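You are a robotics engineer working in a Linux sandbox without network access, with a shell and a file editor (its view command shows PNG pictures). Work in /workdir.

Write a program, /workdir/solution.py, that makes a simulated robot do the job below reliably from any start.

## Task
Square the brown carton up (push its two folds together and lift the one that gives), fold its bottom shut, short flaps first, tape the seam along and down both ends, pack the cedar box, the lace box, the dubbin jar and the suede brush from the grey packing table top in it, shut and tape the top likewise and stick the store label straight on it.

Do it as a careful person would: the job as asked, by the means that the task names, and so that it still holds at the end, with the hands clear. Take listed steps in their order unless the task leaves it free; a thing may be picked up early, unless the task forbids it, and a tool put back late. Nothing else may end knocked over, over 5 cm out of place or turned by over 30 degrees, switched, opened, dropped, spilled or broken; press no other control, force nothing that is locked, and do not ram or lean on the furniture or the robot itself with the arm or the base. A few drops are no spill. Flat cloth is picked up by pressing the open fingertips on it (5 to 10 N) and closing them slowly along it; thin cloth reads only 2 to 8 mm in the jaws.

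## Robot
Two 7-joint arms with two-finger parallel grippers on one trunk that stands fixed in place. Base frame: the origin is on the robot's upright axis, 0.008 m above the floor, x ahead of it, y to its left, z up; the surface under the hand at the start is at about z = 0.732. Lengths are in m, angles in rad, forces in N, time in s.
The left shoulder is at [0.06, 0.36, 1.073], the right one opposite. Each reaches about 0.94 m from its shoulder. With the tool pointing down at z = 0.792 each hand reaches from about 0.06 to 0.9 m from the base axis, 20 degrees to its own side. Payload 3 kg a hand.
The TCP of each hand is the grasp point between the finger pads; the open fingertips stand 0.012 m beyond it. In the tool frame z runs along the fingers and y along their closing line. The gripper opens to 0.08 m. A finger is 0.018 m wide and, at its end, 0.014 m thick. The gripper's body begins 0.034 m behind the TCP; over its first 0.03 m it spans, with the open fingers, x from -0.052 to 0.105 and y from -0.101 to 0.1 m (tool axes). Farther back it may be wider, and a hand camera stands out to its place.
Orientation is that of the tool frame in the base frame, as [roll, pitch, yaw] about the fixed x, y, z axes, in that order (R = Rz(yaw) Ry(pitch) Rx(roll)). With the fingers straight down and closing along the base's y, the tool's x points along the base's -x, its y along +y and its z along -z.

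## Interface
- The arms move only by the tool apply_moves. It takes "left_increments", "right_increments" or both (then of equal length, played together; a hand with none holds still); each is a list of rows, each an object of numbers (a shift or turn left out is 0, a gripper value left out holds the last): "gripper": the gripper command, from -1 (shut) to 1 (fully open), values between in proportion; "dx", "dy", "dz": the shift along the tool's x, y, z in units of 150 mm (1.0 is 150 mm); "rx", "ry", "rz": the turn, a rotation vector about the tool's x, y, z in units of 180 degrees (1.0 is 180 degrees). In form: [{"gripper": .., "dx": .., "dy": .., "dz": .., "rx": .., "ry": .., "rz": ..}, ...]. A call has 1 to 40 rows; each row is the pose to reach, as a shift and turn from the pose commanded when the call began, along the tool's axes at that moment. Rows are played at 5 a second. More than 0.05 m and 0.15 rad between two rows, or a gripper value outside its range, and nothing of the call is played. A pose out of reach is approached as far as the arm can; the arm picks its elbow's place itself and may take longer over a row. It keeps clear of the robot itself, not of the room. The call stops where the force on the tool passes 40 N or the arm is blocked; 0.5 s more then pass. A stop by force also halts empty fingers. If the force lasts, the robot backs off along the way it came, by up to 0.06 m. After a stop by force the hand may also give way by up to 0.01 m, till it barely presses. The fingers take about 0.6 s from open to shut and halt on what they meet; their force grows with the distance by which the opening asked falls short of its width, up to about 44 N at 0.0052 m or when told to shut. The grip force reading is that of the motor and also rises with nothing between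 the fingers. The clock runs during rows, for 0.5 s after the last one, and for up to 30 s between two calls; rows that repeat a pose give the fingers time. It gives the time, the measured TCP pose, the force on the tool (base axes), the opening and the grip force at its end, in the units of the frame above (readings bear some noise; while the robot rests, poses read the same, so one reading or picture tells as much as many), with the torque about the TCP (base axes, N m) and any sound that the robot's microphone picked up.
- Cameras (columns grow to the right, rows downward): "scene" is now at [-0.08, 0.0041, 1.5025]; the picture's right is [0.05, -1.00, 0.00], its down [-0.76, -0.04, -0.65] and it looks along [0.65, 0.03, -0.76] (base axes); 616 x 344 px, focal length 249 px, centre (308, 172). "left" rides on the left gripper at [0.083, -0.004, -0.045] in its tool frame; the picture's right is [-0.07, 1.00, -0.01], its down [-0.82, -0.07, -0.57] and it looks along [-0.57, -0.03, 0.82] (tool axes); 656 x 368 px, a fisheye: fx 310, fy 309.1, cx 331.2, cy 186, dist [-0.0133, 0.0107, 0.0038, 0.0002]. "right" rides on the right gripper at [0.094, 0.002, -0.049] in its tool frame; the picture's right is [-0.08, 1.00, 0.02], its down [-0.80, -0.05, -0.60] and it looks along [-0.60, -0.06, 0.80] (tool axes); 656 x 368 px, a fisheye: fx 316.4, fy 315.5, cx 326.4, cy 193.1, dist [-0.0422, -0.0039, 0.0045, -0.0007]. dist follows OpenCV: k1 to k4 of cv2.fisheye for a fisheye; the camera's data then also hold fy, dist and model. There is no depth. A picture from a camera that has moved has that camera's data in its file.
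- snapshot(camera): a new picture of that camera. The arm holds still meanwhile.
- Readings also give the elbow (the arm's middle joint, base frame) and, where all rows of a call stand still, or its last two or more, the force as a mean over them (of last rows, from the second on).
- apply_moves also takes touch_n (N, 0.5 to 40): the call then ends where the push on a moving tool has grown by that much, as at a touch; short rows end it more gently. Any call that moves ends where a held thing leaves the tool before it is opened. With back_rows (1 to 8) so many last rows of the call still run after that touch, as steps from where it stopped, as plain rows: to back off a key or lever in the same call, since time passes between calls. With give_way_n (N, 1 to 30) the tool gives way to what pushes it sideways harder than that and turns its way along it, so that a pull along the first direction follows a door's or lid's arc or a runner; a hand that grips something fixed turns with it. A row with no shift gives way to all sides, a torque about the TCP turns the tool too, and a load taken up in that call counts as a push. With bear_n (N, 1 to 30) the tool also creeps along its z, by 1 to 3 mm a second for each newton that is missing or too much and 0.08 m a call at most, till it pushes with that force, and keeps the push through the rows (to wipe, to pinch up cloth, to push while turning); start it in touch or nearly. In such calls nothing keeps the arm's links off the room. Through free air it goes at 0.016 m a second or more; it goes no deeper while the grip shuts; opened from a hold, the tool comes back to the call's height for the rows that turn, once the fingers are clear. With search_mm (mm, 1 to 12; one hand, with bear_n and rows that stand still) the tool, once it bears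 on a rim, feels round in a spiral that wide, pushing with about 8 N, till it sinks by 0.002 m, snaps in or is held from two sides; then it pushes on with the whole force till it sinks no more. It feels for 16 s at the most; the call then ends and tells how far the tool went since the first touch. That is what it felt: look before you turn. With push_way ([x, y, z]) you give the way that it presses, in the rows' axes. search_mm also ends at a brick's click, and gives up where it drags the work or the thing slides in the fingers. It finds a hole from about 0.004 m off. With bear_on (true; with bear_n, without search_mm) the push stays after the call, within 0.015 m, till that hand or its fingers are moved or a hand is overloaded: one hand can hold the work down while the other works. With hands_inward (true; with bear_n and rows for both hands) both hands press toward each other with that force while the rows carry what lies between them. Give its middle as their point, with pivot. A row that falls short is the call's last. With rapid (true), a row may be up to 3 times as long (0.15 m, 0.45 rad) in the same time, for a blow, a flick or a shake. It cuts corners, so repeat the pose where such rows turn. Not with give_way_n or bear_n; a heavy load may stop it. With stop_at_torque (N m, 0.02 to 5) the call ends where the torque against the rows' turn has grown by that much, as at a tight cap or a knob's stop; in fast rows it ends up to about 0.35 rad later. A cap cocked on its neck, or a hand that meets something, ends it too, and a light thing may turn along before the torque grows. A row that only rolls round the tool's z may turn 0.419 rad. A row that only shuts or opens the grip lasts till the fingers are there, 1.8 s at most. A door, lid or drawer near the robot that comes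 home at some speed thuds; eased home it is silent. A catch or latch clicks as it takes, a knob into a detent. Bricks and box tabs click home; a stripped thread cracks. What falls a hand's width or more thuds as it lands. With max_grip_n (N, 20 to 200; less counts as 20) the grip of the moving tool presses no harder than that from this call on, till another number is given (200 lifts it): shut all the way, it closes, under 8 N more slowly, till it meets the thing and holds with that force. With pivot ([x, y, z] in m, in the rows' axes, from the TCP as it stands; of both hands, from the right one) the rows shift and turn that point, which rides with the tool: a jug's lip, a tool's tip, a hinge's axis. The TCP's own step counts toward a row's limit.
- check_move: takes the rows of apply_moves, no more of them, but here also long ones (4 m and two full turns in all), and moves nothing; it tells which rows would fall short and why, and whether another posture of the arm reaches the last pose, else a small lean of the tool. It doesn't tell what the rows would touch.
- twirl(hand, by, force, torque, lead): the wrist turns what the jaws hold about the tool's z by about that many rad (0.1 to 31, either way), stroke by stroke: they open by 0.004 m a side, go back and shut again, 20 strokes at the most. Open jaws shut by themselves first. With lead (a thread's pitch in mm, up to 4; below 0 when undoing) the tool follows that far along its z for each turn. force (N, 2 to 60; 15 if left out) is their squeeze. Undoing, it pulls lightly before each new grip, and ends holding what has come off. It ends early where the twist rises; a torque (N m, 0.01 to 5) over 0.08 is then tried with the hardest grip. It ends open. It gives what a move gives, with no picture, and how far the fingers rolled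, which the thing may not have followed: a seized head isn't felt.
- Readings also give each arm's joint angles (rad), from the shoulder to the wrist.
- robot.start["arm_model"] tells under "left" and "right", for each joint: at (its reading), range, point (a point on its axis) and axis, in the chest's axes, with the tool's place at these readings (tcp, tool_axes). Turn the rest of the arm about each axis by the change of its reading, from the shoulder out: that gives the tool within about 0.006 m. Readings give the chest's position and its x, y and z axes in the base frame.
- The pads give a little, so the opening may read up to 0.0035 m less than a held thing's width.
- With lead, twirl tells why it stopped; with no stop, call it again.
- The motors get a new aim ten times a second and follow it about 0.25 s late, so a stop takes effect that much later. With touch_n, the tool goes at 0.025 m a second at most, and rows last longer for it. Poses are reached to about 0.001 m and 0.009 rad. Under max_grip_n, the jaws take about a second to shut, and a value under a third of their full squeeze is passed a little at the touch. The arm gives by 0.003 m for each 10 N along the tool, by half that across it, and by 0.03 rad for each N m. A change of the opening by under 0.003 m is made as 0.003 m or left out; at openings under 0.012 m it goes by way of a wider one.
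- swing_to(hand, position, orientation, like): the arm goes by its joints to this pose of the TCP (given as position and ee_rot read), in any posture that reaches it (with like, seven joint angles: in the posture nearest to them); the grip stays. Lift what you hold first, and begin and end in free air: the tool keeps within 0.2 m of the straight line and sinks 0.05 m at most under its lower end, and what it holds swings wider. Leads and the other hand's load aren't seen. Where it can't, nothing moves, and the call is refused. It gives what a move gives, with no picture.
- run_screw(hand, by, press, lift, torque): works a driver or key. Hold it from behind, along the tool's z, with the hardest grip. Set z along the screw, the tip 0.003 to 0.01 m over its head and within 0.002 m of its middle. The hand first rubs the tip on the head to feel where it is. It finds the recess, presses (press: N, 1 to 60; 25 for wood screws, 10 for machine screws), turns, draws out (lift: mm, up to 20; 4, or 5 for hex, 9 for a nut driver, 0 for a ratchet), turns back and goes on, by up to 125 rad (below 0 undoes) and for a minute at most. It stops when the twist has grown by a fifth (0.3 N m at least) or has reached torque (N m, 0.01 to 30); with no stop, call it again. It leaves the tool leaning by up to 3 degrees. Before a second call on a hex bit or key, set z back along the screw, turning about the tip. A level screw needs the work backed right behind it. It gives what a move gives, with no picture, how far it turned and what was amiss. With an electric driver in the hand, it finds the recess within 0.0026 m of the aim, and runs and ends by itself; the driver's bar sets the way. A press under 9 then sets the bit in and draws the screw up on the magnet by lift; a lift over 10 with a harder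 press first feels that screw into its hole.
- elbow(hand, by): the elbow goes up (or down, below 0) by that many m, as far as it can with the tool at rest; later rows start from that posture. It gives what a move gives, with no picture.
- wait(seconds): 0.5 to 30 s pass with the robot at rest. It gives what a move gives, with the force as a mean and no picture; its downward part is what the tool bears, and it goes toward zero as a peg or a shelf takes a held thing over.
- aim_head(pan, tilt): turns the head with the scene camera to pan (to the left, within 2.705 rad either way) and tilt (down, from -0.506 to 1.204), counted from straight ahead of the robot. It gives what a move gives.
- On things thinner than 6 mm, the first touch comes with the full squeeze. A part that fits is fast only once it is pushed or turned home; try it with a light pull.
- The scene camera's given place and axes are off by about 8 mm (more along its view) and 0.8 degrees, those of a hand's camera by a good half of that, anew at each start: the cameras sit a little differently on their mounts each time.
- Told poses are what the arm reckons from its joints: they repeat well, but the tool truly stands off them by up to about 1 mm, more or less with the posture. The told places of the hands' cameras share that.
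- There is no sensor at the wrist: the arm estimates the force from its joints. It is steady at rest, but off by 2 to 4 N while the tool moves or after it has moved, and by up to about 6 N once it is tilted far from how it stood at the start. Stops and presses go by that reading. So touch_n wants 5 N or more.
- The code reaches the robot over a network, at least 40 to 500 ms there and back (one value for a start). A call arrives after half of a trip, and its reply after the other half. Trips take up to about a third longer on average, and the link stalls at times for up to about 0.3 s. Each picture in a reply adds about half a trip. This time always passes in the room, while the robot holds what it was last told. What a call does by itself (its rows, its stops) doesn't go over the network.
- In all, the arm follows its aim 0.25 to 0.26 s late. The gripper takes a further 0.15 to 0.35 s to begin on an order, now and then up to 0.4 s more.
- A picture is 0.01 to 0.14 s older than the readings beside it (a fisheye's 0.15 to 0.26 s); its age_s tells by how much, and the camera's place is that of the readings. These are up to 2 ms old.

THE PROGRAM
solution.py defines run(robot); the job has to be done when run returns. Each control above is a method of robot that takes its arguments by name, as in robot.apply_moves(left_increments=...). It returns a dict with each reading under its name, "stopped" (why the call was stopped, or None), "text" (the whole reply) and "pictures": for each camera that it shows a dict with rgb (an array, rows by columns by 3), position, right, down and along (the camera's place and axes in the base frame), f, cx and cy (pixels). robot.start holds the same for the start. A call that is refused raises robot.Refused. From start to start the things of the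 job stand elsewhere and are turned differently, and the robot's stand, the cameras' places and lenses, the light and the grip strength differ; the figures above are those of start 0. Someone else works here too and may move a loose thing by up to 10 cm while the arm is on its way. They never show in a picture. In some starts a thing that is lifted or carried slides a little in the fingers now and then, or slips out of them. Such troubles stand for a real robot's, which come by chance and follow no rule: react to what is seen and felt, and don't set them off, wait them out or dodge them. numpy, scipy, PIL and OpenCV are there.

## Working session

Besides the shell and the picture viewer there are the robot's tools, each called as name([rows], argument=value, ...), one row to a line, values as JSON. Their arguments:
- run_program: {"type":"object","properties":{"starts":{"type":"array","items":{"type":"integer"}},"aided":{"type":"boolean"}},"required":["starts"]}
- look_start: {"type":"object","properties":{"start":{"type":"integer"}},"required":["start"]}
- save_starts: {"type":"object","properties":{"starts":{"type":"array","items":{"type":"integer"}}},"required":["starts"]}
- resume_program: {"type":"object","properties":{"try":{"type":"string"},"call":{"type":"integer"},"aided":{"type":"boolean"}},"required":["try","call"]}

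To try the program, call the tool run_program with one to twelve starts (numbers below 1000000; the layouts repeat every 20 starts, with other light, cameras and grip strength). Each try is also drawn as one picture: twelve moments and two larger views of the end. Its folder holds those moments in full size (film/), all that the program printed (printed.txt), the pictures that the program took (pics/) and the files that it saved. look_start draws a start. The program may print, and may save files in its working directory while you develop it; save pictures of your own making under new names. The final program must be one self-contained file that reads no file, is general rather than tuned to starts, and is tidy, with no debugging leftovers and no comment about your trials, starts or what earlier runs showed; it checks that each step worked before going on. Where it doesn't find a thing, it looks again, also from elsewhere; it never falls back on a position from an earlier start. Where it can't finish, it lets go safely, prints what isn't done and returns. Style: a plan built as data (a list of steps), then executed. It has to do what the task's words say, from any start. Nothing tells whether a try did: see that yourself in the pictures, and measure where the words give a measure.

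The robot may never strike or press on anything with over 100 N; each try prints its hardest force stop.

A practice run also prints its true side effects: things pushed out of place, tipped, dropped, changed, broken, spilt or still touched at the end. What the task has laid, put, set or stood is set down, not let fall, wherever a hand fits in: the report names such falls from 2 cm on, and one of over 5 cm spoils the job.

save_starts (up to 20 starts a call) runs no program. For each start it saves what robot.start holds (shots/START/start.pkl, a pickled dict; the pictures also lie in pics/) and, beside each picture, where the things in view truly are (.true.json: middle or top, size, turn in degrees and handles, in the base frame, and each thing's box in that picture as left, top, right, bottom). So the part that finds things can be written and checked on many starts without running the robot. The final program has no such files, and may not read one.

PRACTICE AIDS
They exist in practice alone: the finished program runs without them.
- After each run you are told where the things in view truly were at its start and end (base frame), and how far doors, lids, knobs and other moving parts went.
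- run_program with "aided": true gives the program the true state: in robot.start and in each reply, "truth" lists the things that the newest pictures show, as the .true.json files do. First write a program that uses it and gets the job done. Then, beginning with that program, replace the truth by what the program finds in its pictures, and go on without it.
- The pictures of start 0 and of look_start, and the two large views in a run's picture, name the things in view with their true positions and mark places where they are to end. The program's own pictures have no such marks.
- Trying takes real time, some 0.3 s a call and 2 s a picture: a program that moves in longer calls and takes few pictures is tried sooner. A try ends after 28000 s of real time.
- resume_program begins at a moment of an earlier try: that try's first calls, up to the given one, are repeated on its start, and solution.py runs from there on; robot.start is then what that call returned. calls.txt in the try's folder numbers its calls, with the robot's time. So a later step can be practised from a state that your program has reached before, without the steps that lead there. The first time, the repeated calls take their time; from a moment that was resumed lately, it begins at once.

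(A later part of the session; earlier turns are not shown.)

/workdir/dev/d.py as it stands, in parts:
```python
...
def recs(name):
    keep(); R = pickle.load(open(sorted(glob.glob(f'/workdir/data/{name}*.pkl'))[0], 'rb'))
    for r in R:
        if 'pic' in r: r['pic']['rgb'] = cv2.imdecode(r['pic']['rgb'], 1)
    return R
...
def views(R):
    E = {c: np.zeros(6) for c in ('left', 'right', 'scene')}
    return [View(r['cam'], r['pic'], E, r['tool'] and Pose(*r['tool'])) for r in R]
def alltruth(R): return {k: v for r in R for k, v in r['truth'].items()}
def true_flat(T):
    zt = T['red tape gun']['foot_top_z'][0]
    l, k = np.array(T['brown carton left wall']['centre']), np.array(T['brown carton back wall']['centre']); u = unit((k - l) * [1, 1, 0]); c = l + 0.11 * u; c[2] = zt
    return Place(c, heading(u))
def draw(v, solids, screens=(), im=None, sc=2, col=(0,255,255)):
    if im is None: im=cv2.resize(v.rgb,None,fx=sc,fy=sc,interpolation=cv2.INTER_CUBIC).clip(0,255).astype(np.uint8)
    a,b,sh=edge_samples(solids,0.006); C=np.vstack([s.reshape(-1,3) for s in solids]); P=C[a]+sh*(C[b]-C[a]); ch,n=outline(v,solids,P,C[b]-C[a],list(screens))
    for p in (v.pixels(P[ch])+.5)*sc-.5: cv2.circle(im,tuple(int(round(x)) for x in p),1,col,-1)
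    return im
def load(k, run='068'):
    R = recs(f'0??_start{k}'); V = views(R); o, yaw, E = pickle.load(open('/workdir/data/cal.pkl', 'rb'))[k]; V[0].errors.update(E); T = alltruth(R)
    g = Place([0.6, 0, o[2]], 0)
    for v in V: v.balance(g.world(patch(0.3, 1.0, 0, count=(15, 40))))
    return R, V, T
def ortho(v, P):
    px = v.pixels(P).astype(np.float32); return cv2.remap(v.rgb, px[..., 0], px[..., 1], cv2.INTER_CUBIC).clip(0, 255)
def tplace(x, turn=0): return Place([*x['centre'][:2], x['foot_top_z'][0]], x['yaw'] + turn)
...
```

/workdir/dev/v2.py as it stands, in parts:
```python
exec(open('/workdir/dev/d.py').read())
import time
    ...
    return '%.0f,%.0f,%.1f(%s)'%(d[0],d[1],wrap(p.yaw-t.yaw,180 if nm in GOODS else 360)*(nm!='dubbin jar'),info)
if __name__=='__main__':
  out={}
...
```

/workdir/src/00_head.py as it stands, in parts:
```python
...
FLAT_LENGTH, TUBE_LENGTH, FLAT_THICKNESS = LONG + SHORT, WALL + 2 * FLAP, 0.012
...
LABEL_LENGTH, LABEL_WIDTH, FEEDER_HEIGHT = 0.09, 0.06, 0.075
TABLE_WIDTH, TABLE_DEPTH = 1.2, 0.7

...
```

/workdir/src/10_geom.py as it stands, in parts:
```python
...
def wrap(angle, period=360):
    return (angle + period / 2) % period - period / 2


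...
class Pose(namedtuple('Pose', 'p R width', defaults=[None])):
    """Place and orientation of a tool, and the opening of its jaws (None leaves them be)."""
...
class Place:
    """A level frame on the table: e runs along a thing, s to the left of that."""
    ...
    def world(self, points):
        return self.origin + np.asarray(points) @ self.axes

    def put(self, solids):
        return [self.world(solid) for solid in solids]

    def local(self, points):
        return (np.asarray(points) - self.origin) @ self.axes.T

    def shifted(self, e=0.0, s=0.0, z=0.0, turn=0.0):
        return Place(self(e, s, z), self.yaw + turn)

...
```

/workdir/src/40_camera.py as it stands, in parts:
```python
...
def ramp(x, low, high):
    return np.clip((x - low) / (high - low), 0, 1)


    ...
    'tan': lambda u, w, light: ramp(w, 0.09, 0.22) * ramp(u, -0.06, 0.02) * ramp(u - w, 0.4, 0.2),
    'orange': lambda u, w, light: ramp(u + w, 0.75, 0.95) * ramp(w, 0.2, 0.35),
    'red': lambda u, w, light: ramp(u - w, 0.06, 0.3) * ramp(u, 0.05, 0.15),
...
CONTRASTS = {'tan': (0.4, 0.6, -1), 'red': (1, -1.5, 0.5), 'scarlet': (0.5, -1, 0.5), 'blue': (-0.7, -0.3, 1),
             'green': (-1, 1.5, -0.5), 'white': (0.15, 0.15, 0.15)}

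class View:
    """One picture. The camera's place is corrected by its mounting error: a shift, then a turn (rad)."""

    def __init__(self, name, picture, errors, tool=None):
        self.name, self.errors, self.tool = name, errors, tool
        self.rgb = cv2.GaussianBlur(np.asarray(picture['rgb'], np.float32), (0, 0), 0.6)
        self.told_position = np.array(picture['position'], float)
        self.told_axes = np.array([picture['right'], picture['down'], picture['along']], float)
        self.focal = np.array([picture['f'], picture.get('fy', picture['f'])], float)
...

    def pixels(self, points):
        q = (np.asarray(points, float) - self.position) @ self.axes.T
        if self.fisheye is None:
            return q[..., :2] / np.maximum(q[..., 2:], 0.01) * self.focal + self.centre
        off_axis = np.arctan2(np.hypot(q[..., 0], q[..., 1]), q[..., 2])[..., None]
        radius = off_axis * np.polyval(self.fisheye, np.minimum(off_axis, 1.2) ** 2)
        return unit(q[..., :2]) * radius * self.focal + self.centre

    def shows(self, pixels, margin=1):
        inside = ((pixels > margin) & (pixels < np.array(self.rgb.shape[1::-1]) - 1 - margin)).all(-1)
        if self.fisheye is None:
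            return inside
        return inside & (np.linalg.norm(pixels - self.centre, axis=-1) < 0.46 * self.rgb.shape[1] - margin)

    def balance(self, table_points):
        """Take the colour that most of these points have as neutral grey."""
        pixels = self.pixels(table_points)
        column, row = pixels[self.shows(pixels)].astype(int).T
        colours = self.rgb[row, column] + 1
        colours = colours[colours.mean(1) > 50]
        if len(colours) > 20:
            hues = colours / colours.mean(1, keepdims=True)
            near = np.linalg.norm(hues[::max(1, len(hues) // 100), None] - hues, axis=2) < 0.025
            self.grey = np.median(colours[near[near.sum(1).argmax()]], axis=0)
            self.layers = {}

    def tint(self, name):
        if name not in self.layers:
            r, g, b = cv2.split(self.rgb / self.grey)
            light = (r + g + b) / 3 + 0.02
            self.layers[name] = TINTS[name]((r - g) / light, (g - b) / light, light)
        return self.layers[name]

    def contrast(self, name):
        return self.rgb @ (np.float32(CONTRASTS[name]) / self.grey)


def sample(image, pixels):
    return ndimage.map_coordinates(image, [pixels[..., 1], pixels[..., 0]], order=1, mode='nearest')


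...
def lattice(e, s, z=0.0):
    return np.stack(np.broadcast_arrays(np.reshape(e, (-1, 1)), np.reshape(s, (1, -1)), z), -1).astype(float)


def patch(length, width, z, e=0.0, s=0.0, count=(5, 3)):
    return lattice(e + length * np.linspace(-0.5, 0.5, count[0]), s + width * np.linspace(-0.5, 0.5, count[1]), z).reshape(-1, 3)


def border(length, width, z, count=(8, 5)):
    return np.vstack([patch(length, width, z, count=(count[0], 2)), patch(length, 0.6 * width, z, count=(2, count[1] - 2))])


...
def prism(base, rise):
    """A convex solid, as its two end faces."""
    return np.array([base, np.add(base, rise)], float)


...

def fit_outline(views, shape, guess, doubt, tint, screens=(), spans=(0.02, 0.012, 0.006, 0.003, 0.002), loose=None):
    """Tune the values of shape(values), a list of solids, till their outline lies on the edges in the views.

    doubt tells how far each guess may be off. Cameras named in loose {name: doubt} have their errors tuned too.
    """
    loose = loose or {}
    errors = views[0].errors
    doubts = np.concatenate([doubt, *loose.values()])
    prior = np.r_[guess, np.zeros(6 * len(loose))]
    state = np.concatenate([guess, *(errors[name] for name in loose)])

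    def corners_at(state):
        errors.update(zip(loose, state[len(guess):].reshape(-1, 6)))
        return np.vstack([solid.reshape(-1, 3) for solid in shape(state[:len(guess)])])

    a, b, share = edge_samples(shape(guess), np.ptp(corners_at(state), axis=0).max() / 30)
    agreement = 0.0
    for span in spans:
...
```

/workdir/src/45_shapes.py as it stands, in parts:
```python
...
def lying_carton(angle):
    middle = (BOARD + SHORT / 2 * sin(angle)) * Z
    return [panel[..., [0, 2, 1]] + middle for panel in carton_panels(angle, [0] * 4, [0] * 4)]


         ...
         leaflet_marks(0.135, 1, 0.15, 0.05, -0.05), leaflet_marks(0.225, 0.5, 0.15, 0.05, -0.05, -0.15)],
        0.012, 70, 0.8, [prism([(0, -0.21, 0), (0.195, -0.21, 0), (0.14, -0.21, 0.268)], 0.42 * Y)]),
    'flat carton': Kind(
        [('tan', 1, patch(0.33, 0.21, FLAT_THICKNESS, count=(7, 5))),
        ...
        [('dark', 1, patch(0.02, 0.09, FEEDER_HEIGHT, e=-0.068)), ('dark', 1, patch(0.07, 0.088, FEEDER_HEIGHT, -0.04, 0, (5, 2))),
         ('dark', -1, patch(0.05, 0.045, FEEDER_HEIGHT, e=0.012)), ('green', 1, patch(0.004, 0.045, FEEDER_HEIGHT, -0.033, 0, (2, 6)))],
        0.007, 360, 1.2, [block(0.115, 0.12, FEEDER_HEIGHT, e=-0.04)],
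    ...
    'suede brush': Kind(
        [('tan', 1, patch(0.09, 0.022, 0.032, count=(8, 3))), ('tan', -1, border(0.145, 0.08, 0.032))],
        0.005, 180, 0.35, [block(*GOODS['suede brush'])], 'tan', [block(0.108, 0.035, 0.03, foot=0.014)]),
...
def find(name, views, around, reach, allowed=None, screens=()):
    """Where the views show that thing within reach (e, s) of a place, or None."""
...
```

View /tmp/a.png

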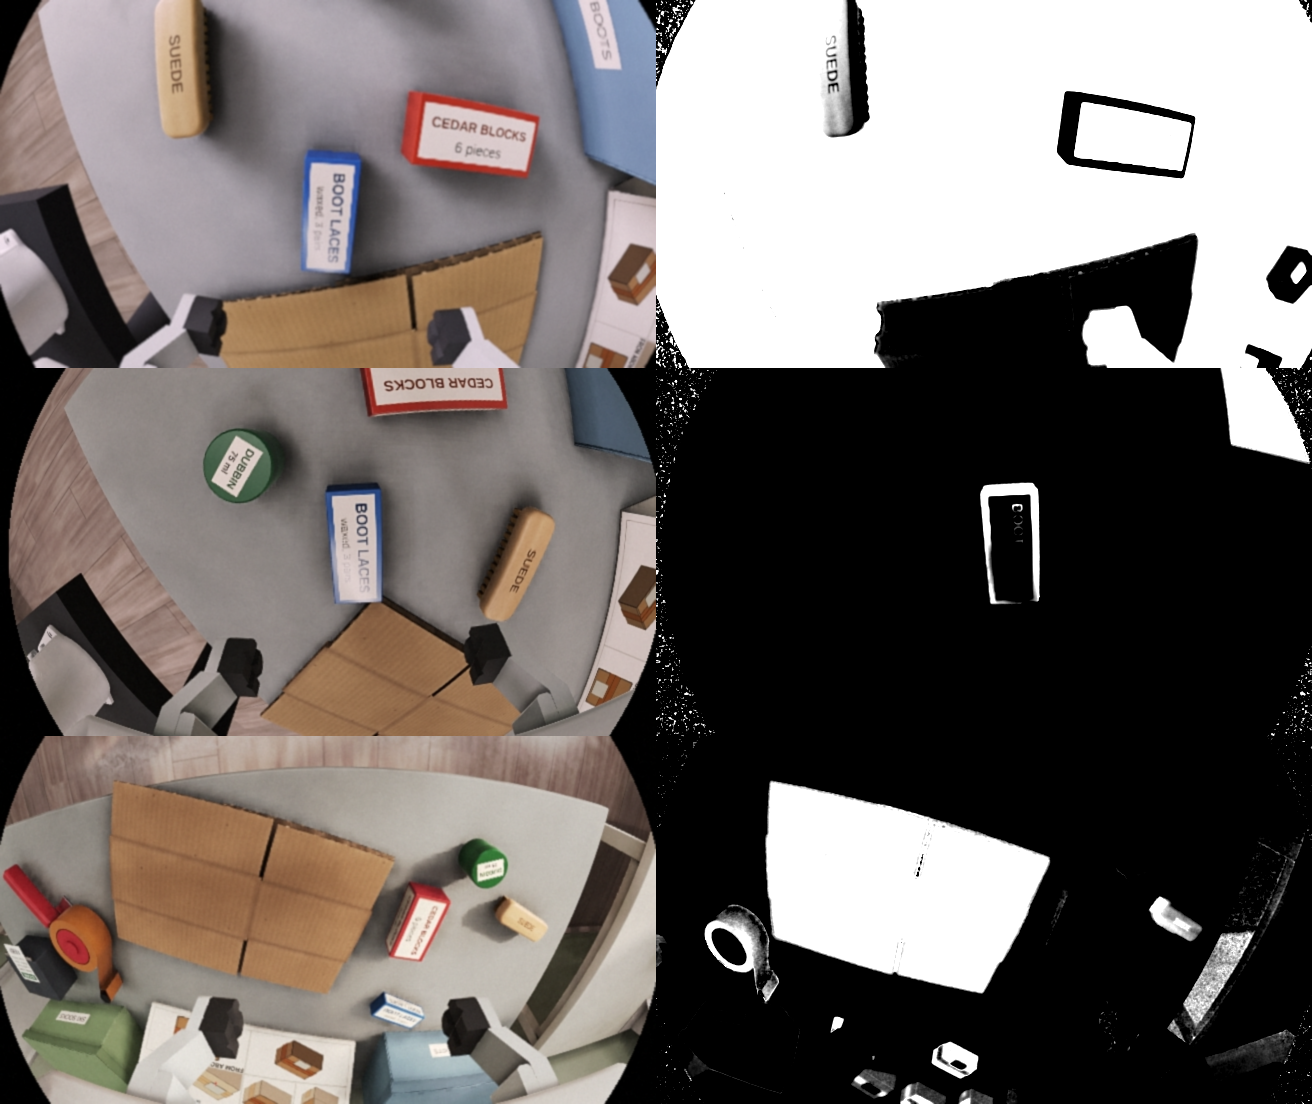

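```bash
cd /workdir && python3 - <<'EOF'
s=open('src/40_camera.py').read()
a=s.index("class View:"); b=s.index("    def pixels(self")
s=s[:a]+'''class Camera:
    """What is learnt about a camera: its mounting error as a shift and a turn (rad), and the hue it gives to grey."""

    def __init__(self, doubt):
        self.doubt, self.error, self.hue = np.repeat(doubt, 3), np.zeros(6), None


class View:
    """One picture, with the pose of the hand that carried the camera."""

    def __init__(self, camera, picture, tool=None):
        self.camera, self.tool, self.layers = camera, tool, {}
        self.told_position = np.array(picture['position'], float)
        self.told_axes = np.array([picture['right'], picture['down'], picture['along']], float)
        self.focal = np.array([picture['f'], picture.get('fy', picture['f'])], float)
        self.centre = np.array([picture['cx'], picture['cy']], float)
        self.fisheye = np.r_[1, picture['dist']][::-1] if picture.get('model') == 'fisheye' else None
        self.rgb = cv2.GaussianBlur(np.asarray(picture['rgb'], np.float32), (0, 0), 0.6) + 1
        hues, light = self.rgb / self.rgb.mean(2, keepdims=True), self.rgb.mean(2)
        if camera.hue is None:
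            pixels = self.pixels(patch(0.3, 1.0, TABLE_HEIGHT, e=0.6, count=(15, 40)))
            column, row = pixels[self.shows(pixels)].astype(int).T
            camera.hue = commonest(np.vstack([np.ones(3), *(hue for hue in hues[row, column] if np.ptp(hue) < 0.3)]))
        grey = (np.abs(hues - camera.hue).max(2) < 0.04) & (light > 50)
        self.rgb /= camera.hue * np.median(np.append(light[grey], 150))

    @property
    def position(self):
        return self.told_position + self.camera.error[:3] @ self.told_axes

    @property
    def axes(self):
        return cv2.Rodrigues(self.camera.error[3:])[0] @ self.told_axes

'''+s[b:]
a=s.index("    def balance(self"); b=s.index("    def tint(self")
s=s[:a]+s[b:]
s=s.replace("cv2.split(self.rgb / self.grey)","cv2.split(self.rgb)").replace("return self.rgb @ (np.float32(CONTRASTS[name]) / self.grey)","return np.maximum(self.rgb @ np.float32(CONTRASTS[name]), -0.02)")
s=s.replace("class Camera:","""def commonest(hues):
    near = np.linalg.norm(hues[:, None] - hues, axis=2) < 0.025
    return np.median(hues[near[near.sum(1).argmax()]], axis=0)


class Camera:""")
s=s.replace("loose=None):","loose=()):").replace("Cameras named in loose {name: doubt} have their errors tuned too.","The errors of the loose cameras are tuned too.")
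s=s.replace("""    loose = loose or {}
    errors = views[0].errors
    doubts = np.concatenate([doubt, *loose.values()])""","""    doubts = np.concatenate([doubt, *(camera.doubt for camera in loose)])""")
s=s.replace("*(errors[name] for name in loose)","*(camera.error for camera in loose)")
s=s.replace("        errors.update(zip(loose, state[len(guess):].reshape(-1, 6)))\n","        for camera, error in zip(loose, state[len(guess):].reshape(-1, 6)):\n            camera.error = error\n")
s=s.replace("    'orange':","    'wood': lambda u, w, light: ramp(w, 0.06, 0.14) * ramp(u, -0.06, 0) * ramp(u - w, 0.3, 0.1) * ramp(light, 0.5, 0.8),\n    'orange':")
open('src/40_camera.py','w').write(s)
s=open('src/00_head.py').read()
s=s.replace("TABLE_WIDTH, TABLE_DEPTH = 1.2, 0.7","TABLE_WIDTH, TABLE_HEIGHT = 1.2, 0.74      # the height is a first guess, till it is measured")
open('src/00_head.py','w').write(s)
s=open('src/45_shapes.py').read()
s=s.replace("[('tan', 1, patch(0.09, 0.022, 0.032, count=(8, 3))), ('tan', -1, border(0.145, 0.08, 0.032))]","[('wood', 1, patch(0.09, 0.022, 0.032, count=(8, 3))), ('wood', -1, border(0.145, 0.08, 0.032))]")
s=s.replace("('dark', -1, patch(0.05, 0.045, FEEDER_HEIGHT, e=0.012)), ('green', 1,","('grey', 1, patch(0.05, 0.045, FEEDER_HEIGHT, e=0.012)), ('green', 0.5,")
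s=s.replace("0.012, 70, 0.8, [prism([(0, -0.21, 0), (0.195, -0.21, 0), (0.14, -0.21, 0.268)], 0.42 * Y)]),","0.012, 70, 0.8, [prism([(0, -0.21, 0), (0.195, -0.21, 0), (0.136, -0.21, 0.268)], 0.42 * Y)], 'white'),")
open('src/45_shapes.py','w').write(s)
s=open('dev/d.py').read()
s=s.replace("""    E = {c: np.zeros(6) for c in ('left', 'right', 'scene')}
    return [View(r['cam'], r['pic'], E, r['tool'] and Pose(*r['tool'])) for r in R]""","""    E = {c: Camera(np.array([.003, .005]) * (1 + (c == 'scene'))) for c in ('left', 'right', 'scene')}
    V = [View(E[r['cam']], r['pic'], r['tool'] and Pose(*r['tool'])) for r in R]
    for v, r in zip(V, R): v.name = r['cam']; v.raw = r['pic']['rgb'].astype(np.float32)
    return V""").replace("cv2.resize(v.rgb","cv2.resize(v.raw").replace("cv2.remap(v.rgb","cv2.remap(v.raw")
s=s.replace("""V[0].errors.update(E); T = alltruth(R)
    g = Place([0.6, 0, o[2]], 0)
    for v in V: v.balance(g.world(patch(0.3, 1.0, 0, count=(15, 40))))""","""T = alltruth(R)
    for v in V[:3]: v.camera.error = E[v.name]""")
open('dev/d.py','w').write(s)
EOF
cd dev; cat > v1.py <<'EOF'
exec(open('/workdir/dev/d.py').read())
def calibrate(V, zt):
    cams = [v.camera for v in V[:3]]
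    p = find('flat carton', V[:3], Place([0.6, 0, 0.74], -90), (0.3, 0.45)); sc = p.info[0]; L = lying_carton(2)
    f = fit_outline(V[:7], lambda v: Place(v[:3], v[3]).put(L), p.values, [.03, .03, .015, 5], 'tan', spans=(0.03, 0.02, 0.012, 0.006, 0.003, 0.002), loose=cams)
    p = Place(f.values[:3], f.values[3]); z0 = p.origin[2] - zt
    slot = lattice(np.arange(-0.047, -0.022, 0.002), [-0.11, -0.095, -0.08, 0.08, 0.095, 0.11], FLAT_THICKNESS)
    def dark(q): return np.mean([np.ptp(sample(v.contrast('white'), v.pixels(q.world(slot))).mean(1)) for v in V[3:7]])
    d = dark(p), dark(p.shifted(turn=180))
    if d[1] > d[0]: p = p.shifted(turn=180)
    f = fit_outline(V[:7], lambda v: Place(v[:3], v[3]).put(L), [*p.origin[:2], zt, p.yaw], [.03, .03, .0001, 5], 'tan', spans=(0.006, 0.003, 0.002), loose=cams)
    return Place(f.values[:3], f.values[3]), (z0 * 1000, sc, f.agreement, min(d) / max(d))
if __name__ == '__main__':
    f = '/workdir/data/cal.pkl'; out = pickle.load(open(f, 'rb'))
    for k in map(int, sys.argv[1:]):
        R = recs(f'0??_start{k}'); T = alltruth(R); V = views(R); t = true_flat(T); p, info = calibrate(V, t.origin[2])
        print(k, (t.local(p.origin) * 1000).round(1), round(wrap(p.yaw - t.yaw), 2), np.round(info, 2)); out[k] = (p.origin, p.yaw, {v.name: v.camera.error for v in V[:3]})
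    pickle.dump(out, open(f, 'wb'))
EOF
python3 v1.py $(seq 100 109); python3 v2.py $(seq 100 109) | sed 's/blue.*leaf/leaf/; s/\/0\.00//g; s/(0\./(./g; s/\/0\./\/./g'
```

```text
100 [-1.4  0.9 -0. ] 0.01 [0.08 0.97 0.9  0.04]
101 [-1.8 -0.4  0. ] 0.01 [1.87 0.89 0.9  0.03]
102 [-0.8 -0.  -0. ] -0.02 [-2.06  0.95  0.93  0.03]
103 [-0.6 -1.  -0. ] -0.19 [-2.14  1.    0.89  0.03]
104 [1.9 0.2 0. ] 0.16 [0.49 0.94 0.9  0.05]
105 [ 1.1 -0.5 -0. ] -0.15 [-0.29  0.89  0.93  0.03]
106 [-0.4 -0.6  0. ] 0.17 [3.45 0.96 0.84 0.03]
107 [-0.4  0.7 -0. ] 0.05 [-2.48  0.93  0.93  0.03]
108 [0.2 0.2 0. ] -0.37 [3.54 0.89 0.91 0.07]
109 [-0.  -0.3 -0. ] 0.12 [-0.27  0.89  0.92  0.02]
100 1.1s tabl (1.42) leaf (1.55/.85) tape -2,1,0.4(2.88/.89) labe 1,-1,-0.1(3.27/.96) sued 1,-0,-0.4(.91/.85) ceda -0,-0,0.1(.83/.74) lace -1,-1,0.9(.65/.72) dubb -0,-1,-0.0(.86/.88)
    close sued -0,1,-0.5(.97/.73) ceda 1,-1,-0.2(.87/.97) lace -1,-1,0.1(.74/.98) dubb 2,-1,-0.0(.93/.73) tape -1,1,-0.4(2.95/.88) tape -1,1,-0.1(2.89/.69) labe 1,-2,-0.4(3.36/1.00) labe 1,-1,-0.3(3.36/1.00)
101 1.1s tabl (1.24) leaf 4,0,0.5(1.42/.94) tape -1,1,0.1(2.71/.86) labe -2,-1,-0.3(3.14/.93) sued 0,-1,-0.0(.90/.71) ceda 2,1,0.1(.75/.93) lace -0,1,-0.1(.70/.75) dubb 1,2,-0.0(.62/.91)
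    close sued -0,-0,0.6(.93/.68) ceda -1,-0,0.5(.87/1.00) lace 1,0,-0.1(.85/1.00) dubb 2,1,-0.0(.94/.75) tape 0,0,0.6(2.74/.99) tape -1,0,0.8(2.73/.84) labe 0,-1,-0.0(3.32/1.00) labe 1,0,0.1(3.34/1.00)
102 1.1s tabl (1.12) leaf (1.73/.87) tape 0,1,1.0(2.88/.80) labe -1,-1,0.2(3.22/1.00) sued 0,0,0.4(.99/.70) ceda -1,-0,-0.9(.70/.89) lace -0,-1,0.6(.73/.77) dubb 1,0,-0.0(.83/.89)
    close sued 1,1,0.1(.98/.75) ceda 2,0,-0.2(.90/1.00) lace -1,-0,-0.0(.87/1.00) dubb -3,-1,-0.0(.92/.77) tape -0,-1,0.5(2.96/.93) tape -1,-1,0.7(2.96/.73) labe 0,1,0.2(3.27/1.00) labe 0,1,0.3(3.26/1.00)
103 1.2s tabl (1.28) leaf (1.38/.84) tape -1,3,1.7(2.87/.86) labe -0,0,-0.5(3.22/.98) sued 0,-1,0.3(.92/.69) ceda 1,-0,-0.5(.84/.80) lace -0,1,-0.1(.81/.67) dubb 3,-2,-0.0(.71/.85)
    close sued -0,1,0.1(.98/.73) ceda -1,0,-0.7(.91/.98) lace 0,1,-0.4(.82/.98) dubb -2,-1,-0.0(.91/.65) tape 0,0,0.2(2.78/.99) tape 1,0,-0.1(2.80/.80) labe -0,-1,-0.6(3.35/1.00) labe -0,-1,-0.5(3.34/1.00)
104 1.1s tabl (1.29) leaf (1.32/.77) tape -1,0,1.1(2.89/.87) labe -0,1,0.4(3.21/.94) sued -2,-3,0.8(.95/.67) ceda 2,-4,0.1(.74/.74) lace -3,-0,-0.9(.69/.67) dubb -2,-1,-0.0(.90/.75)
    close sued -1,0,0.0(.97/.69) ceda 1,-0,-0.4(.87/.88) lace -1,0,-0.7(.83/.87) dubb -3,-0,-0.0(.97/.63) tape 0,-1,0.4(2.88/.85) tape -0,-1,0.5(2.86/.74) labe -1,1,0.3(3.31/1.00) labe -1,2,0.3(3.31/1.00)
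105 1.1s tabl (1.10) leaf 3,-1,-0.7(1.31/.89) tape -2,0,0.9(2.79/.89) labe 1,1,-0.5(3.16/.98) sued 2,1,0.1(.91/.82) ceda -0,-1,-0.1(.67/.90) lace 0,2,-0.5(.54/.72) dubb -1,1,0.0(.71/.86)
    close sued 0,0,-0.1(.97/.73) ceda 1,0,-0.5(.85/.91) lace -1,-1,0.5(.86/.87) dubb -2,2,0.0(.93/.78) tape -2,-0,0.4(2.86/.99) tape -3,-0,0.4(2.83/.77) labe 2,1,-0.6(3.31/1.00) labe 2,1,-0.4(3.33/1.00)
106 1.1s tabl (1.36) leaf (1.55/.90) tape -0,1,-0.3(2.85/.83) labe -2,0,0.0(3.16/.93) sued 1,-2,0.0(.99/.67) ceda 0,2,-0.7(.66/.86) lace 0,-1,0.1(.78/.70) dubb 1,0,-0.0(.80/.92)
    close sued 0,-1,-0.2(.99/.68) ceda -0,-0,-0.2(.88/.87) lace 5,-1,-0.0(.71/.78) dubb -1,-1,-0.0(.94/.74) tape 0,1,-0.2(2.95/.81) tape -1,1,0.2(2.87/.67) labe 0,1,0.0(3.35/1.00) labe 0,1,0.2(3.35/1.00)
107 1.1s tabl (1.36) leaf 3,-3,-0.1(1.13/.88) tape -0,2,1.0(2.80/.85) labe 3,-1,1.0(3.12/.91) sued -0,-3,1.4(.91/.81) ceda 2,-1,-1.0(.76/.70) lace 1,-1,-0.4(.56/.81) dubb 1,3,0.0(.84/.71)
    close sued -2,0,0.3(.98/.72) ceda 2,1,-1.1(.87/.76) lace -3,0,-1.2(.76/.69) dubb 4,0,0.0(.97/.69) tape 0,1,0.4(2.90/.89) tape -1,0,0.6(2.90/.72) labe 0,-1,0.3(3.26/1.00) labe 0,0,0.4(3.24/1.00)
108 1.2s tabl (1.34) leaf (1.48/.78) tape -0,1,-0.4(2.78/.82) labe 0,0,0.5(3.16/.82) sued 0,1,0.5(.85/.64) ceda 1,-0,-0.2(.72/.79) lace 1,-0,-0.7(.75/.65) dubb -0,2,0.0(.83/.65)
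    close sued 0,3,0.5(.94/.72) ceda 1,2,-0.5(.89/.97) lace 1,2,-0.1(.84/.95) dubb 2,2,0.0(.95/.61) tape 0,-1,-0.5(2.90/.91) tape 0,-0,-0.3(2.85/.74) labe -1,0,-0.0(3.33/1.00) labe -1,1,0.1(3.31/1.00)
109 1.1s tabl (.97) leaf 2,-2,0.4(1.47/.85) tape -0,-0,0.6(2.58/.86) labe -0,-1,0.2(3.18/.98) sued 1,1,-0.3(.97/.65) ceda -0,-0,0.8(.71/.83) lace 1,-1,-0.6(.57/.59) dubb -1,1,-0.0(.69/.81)
    close sued -1,1,-0.4(.96/.74) ceda 1,-1,0.6(.89/.86) lace 1,-1,0.4(.83/.87) dubb -3,1,-0.0(.94/.76) tape 1,0,1.0(2.79/.99) tape 0,0,0.7(2.85/.83) labe -1,-0,0.1(3.35/1.00) labe -1,0,0.3(3.33/1.00)
```

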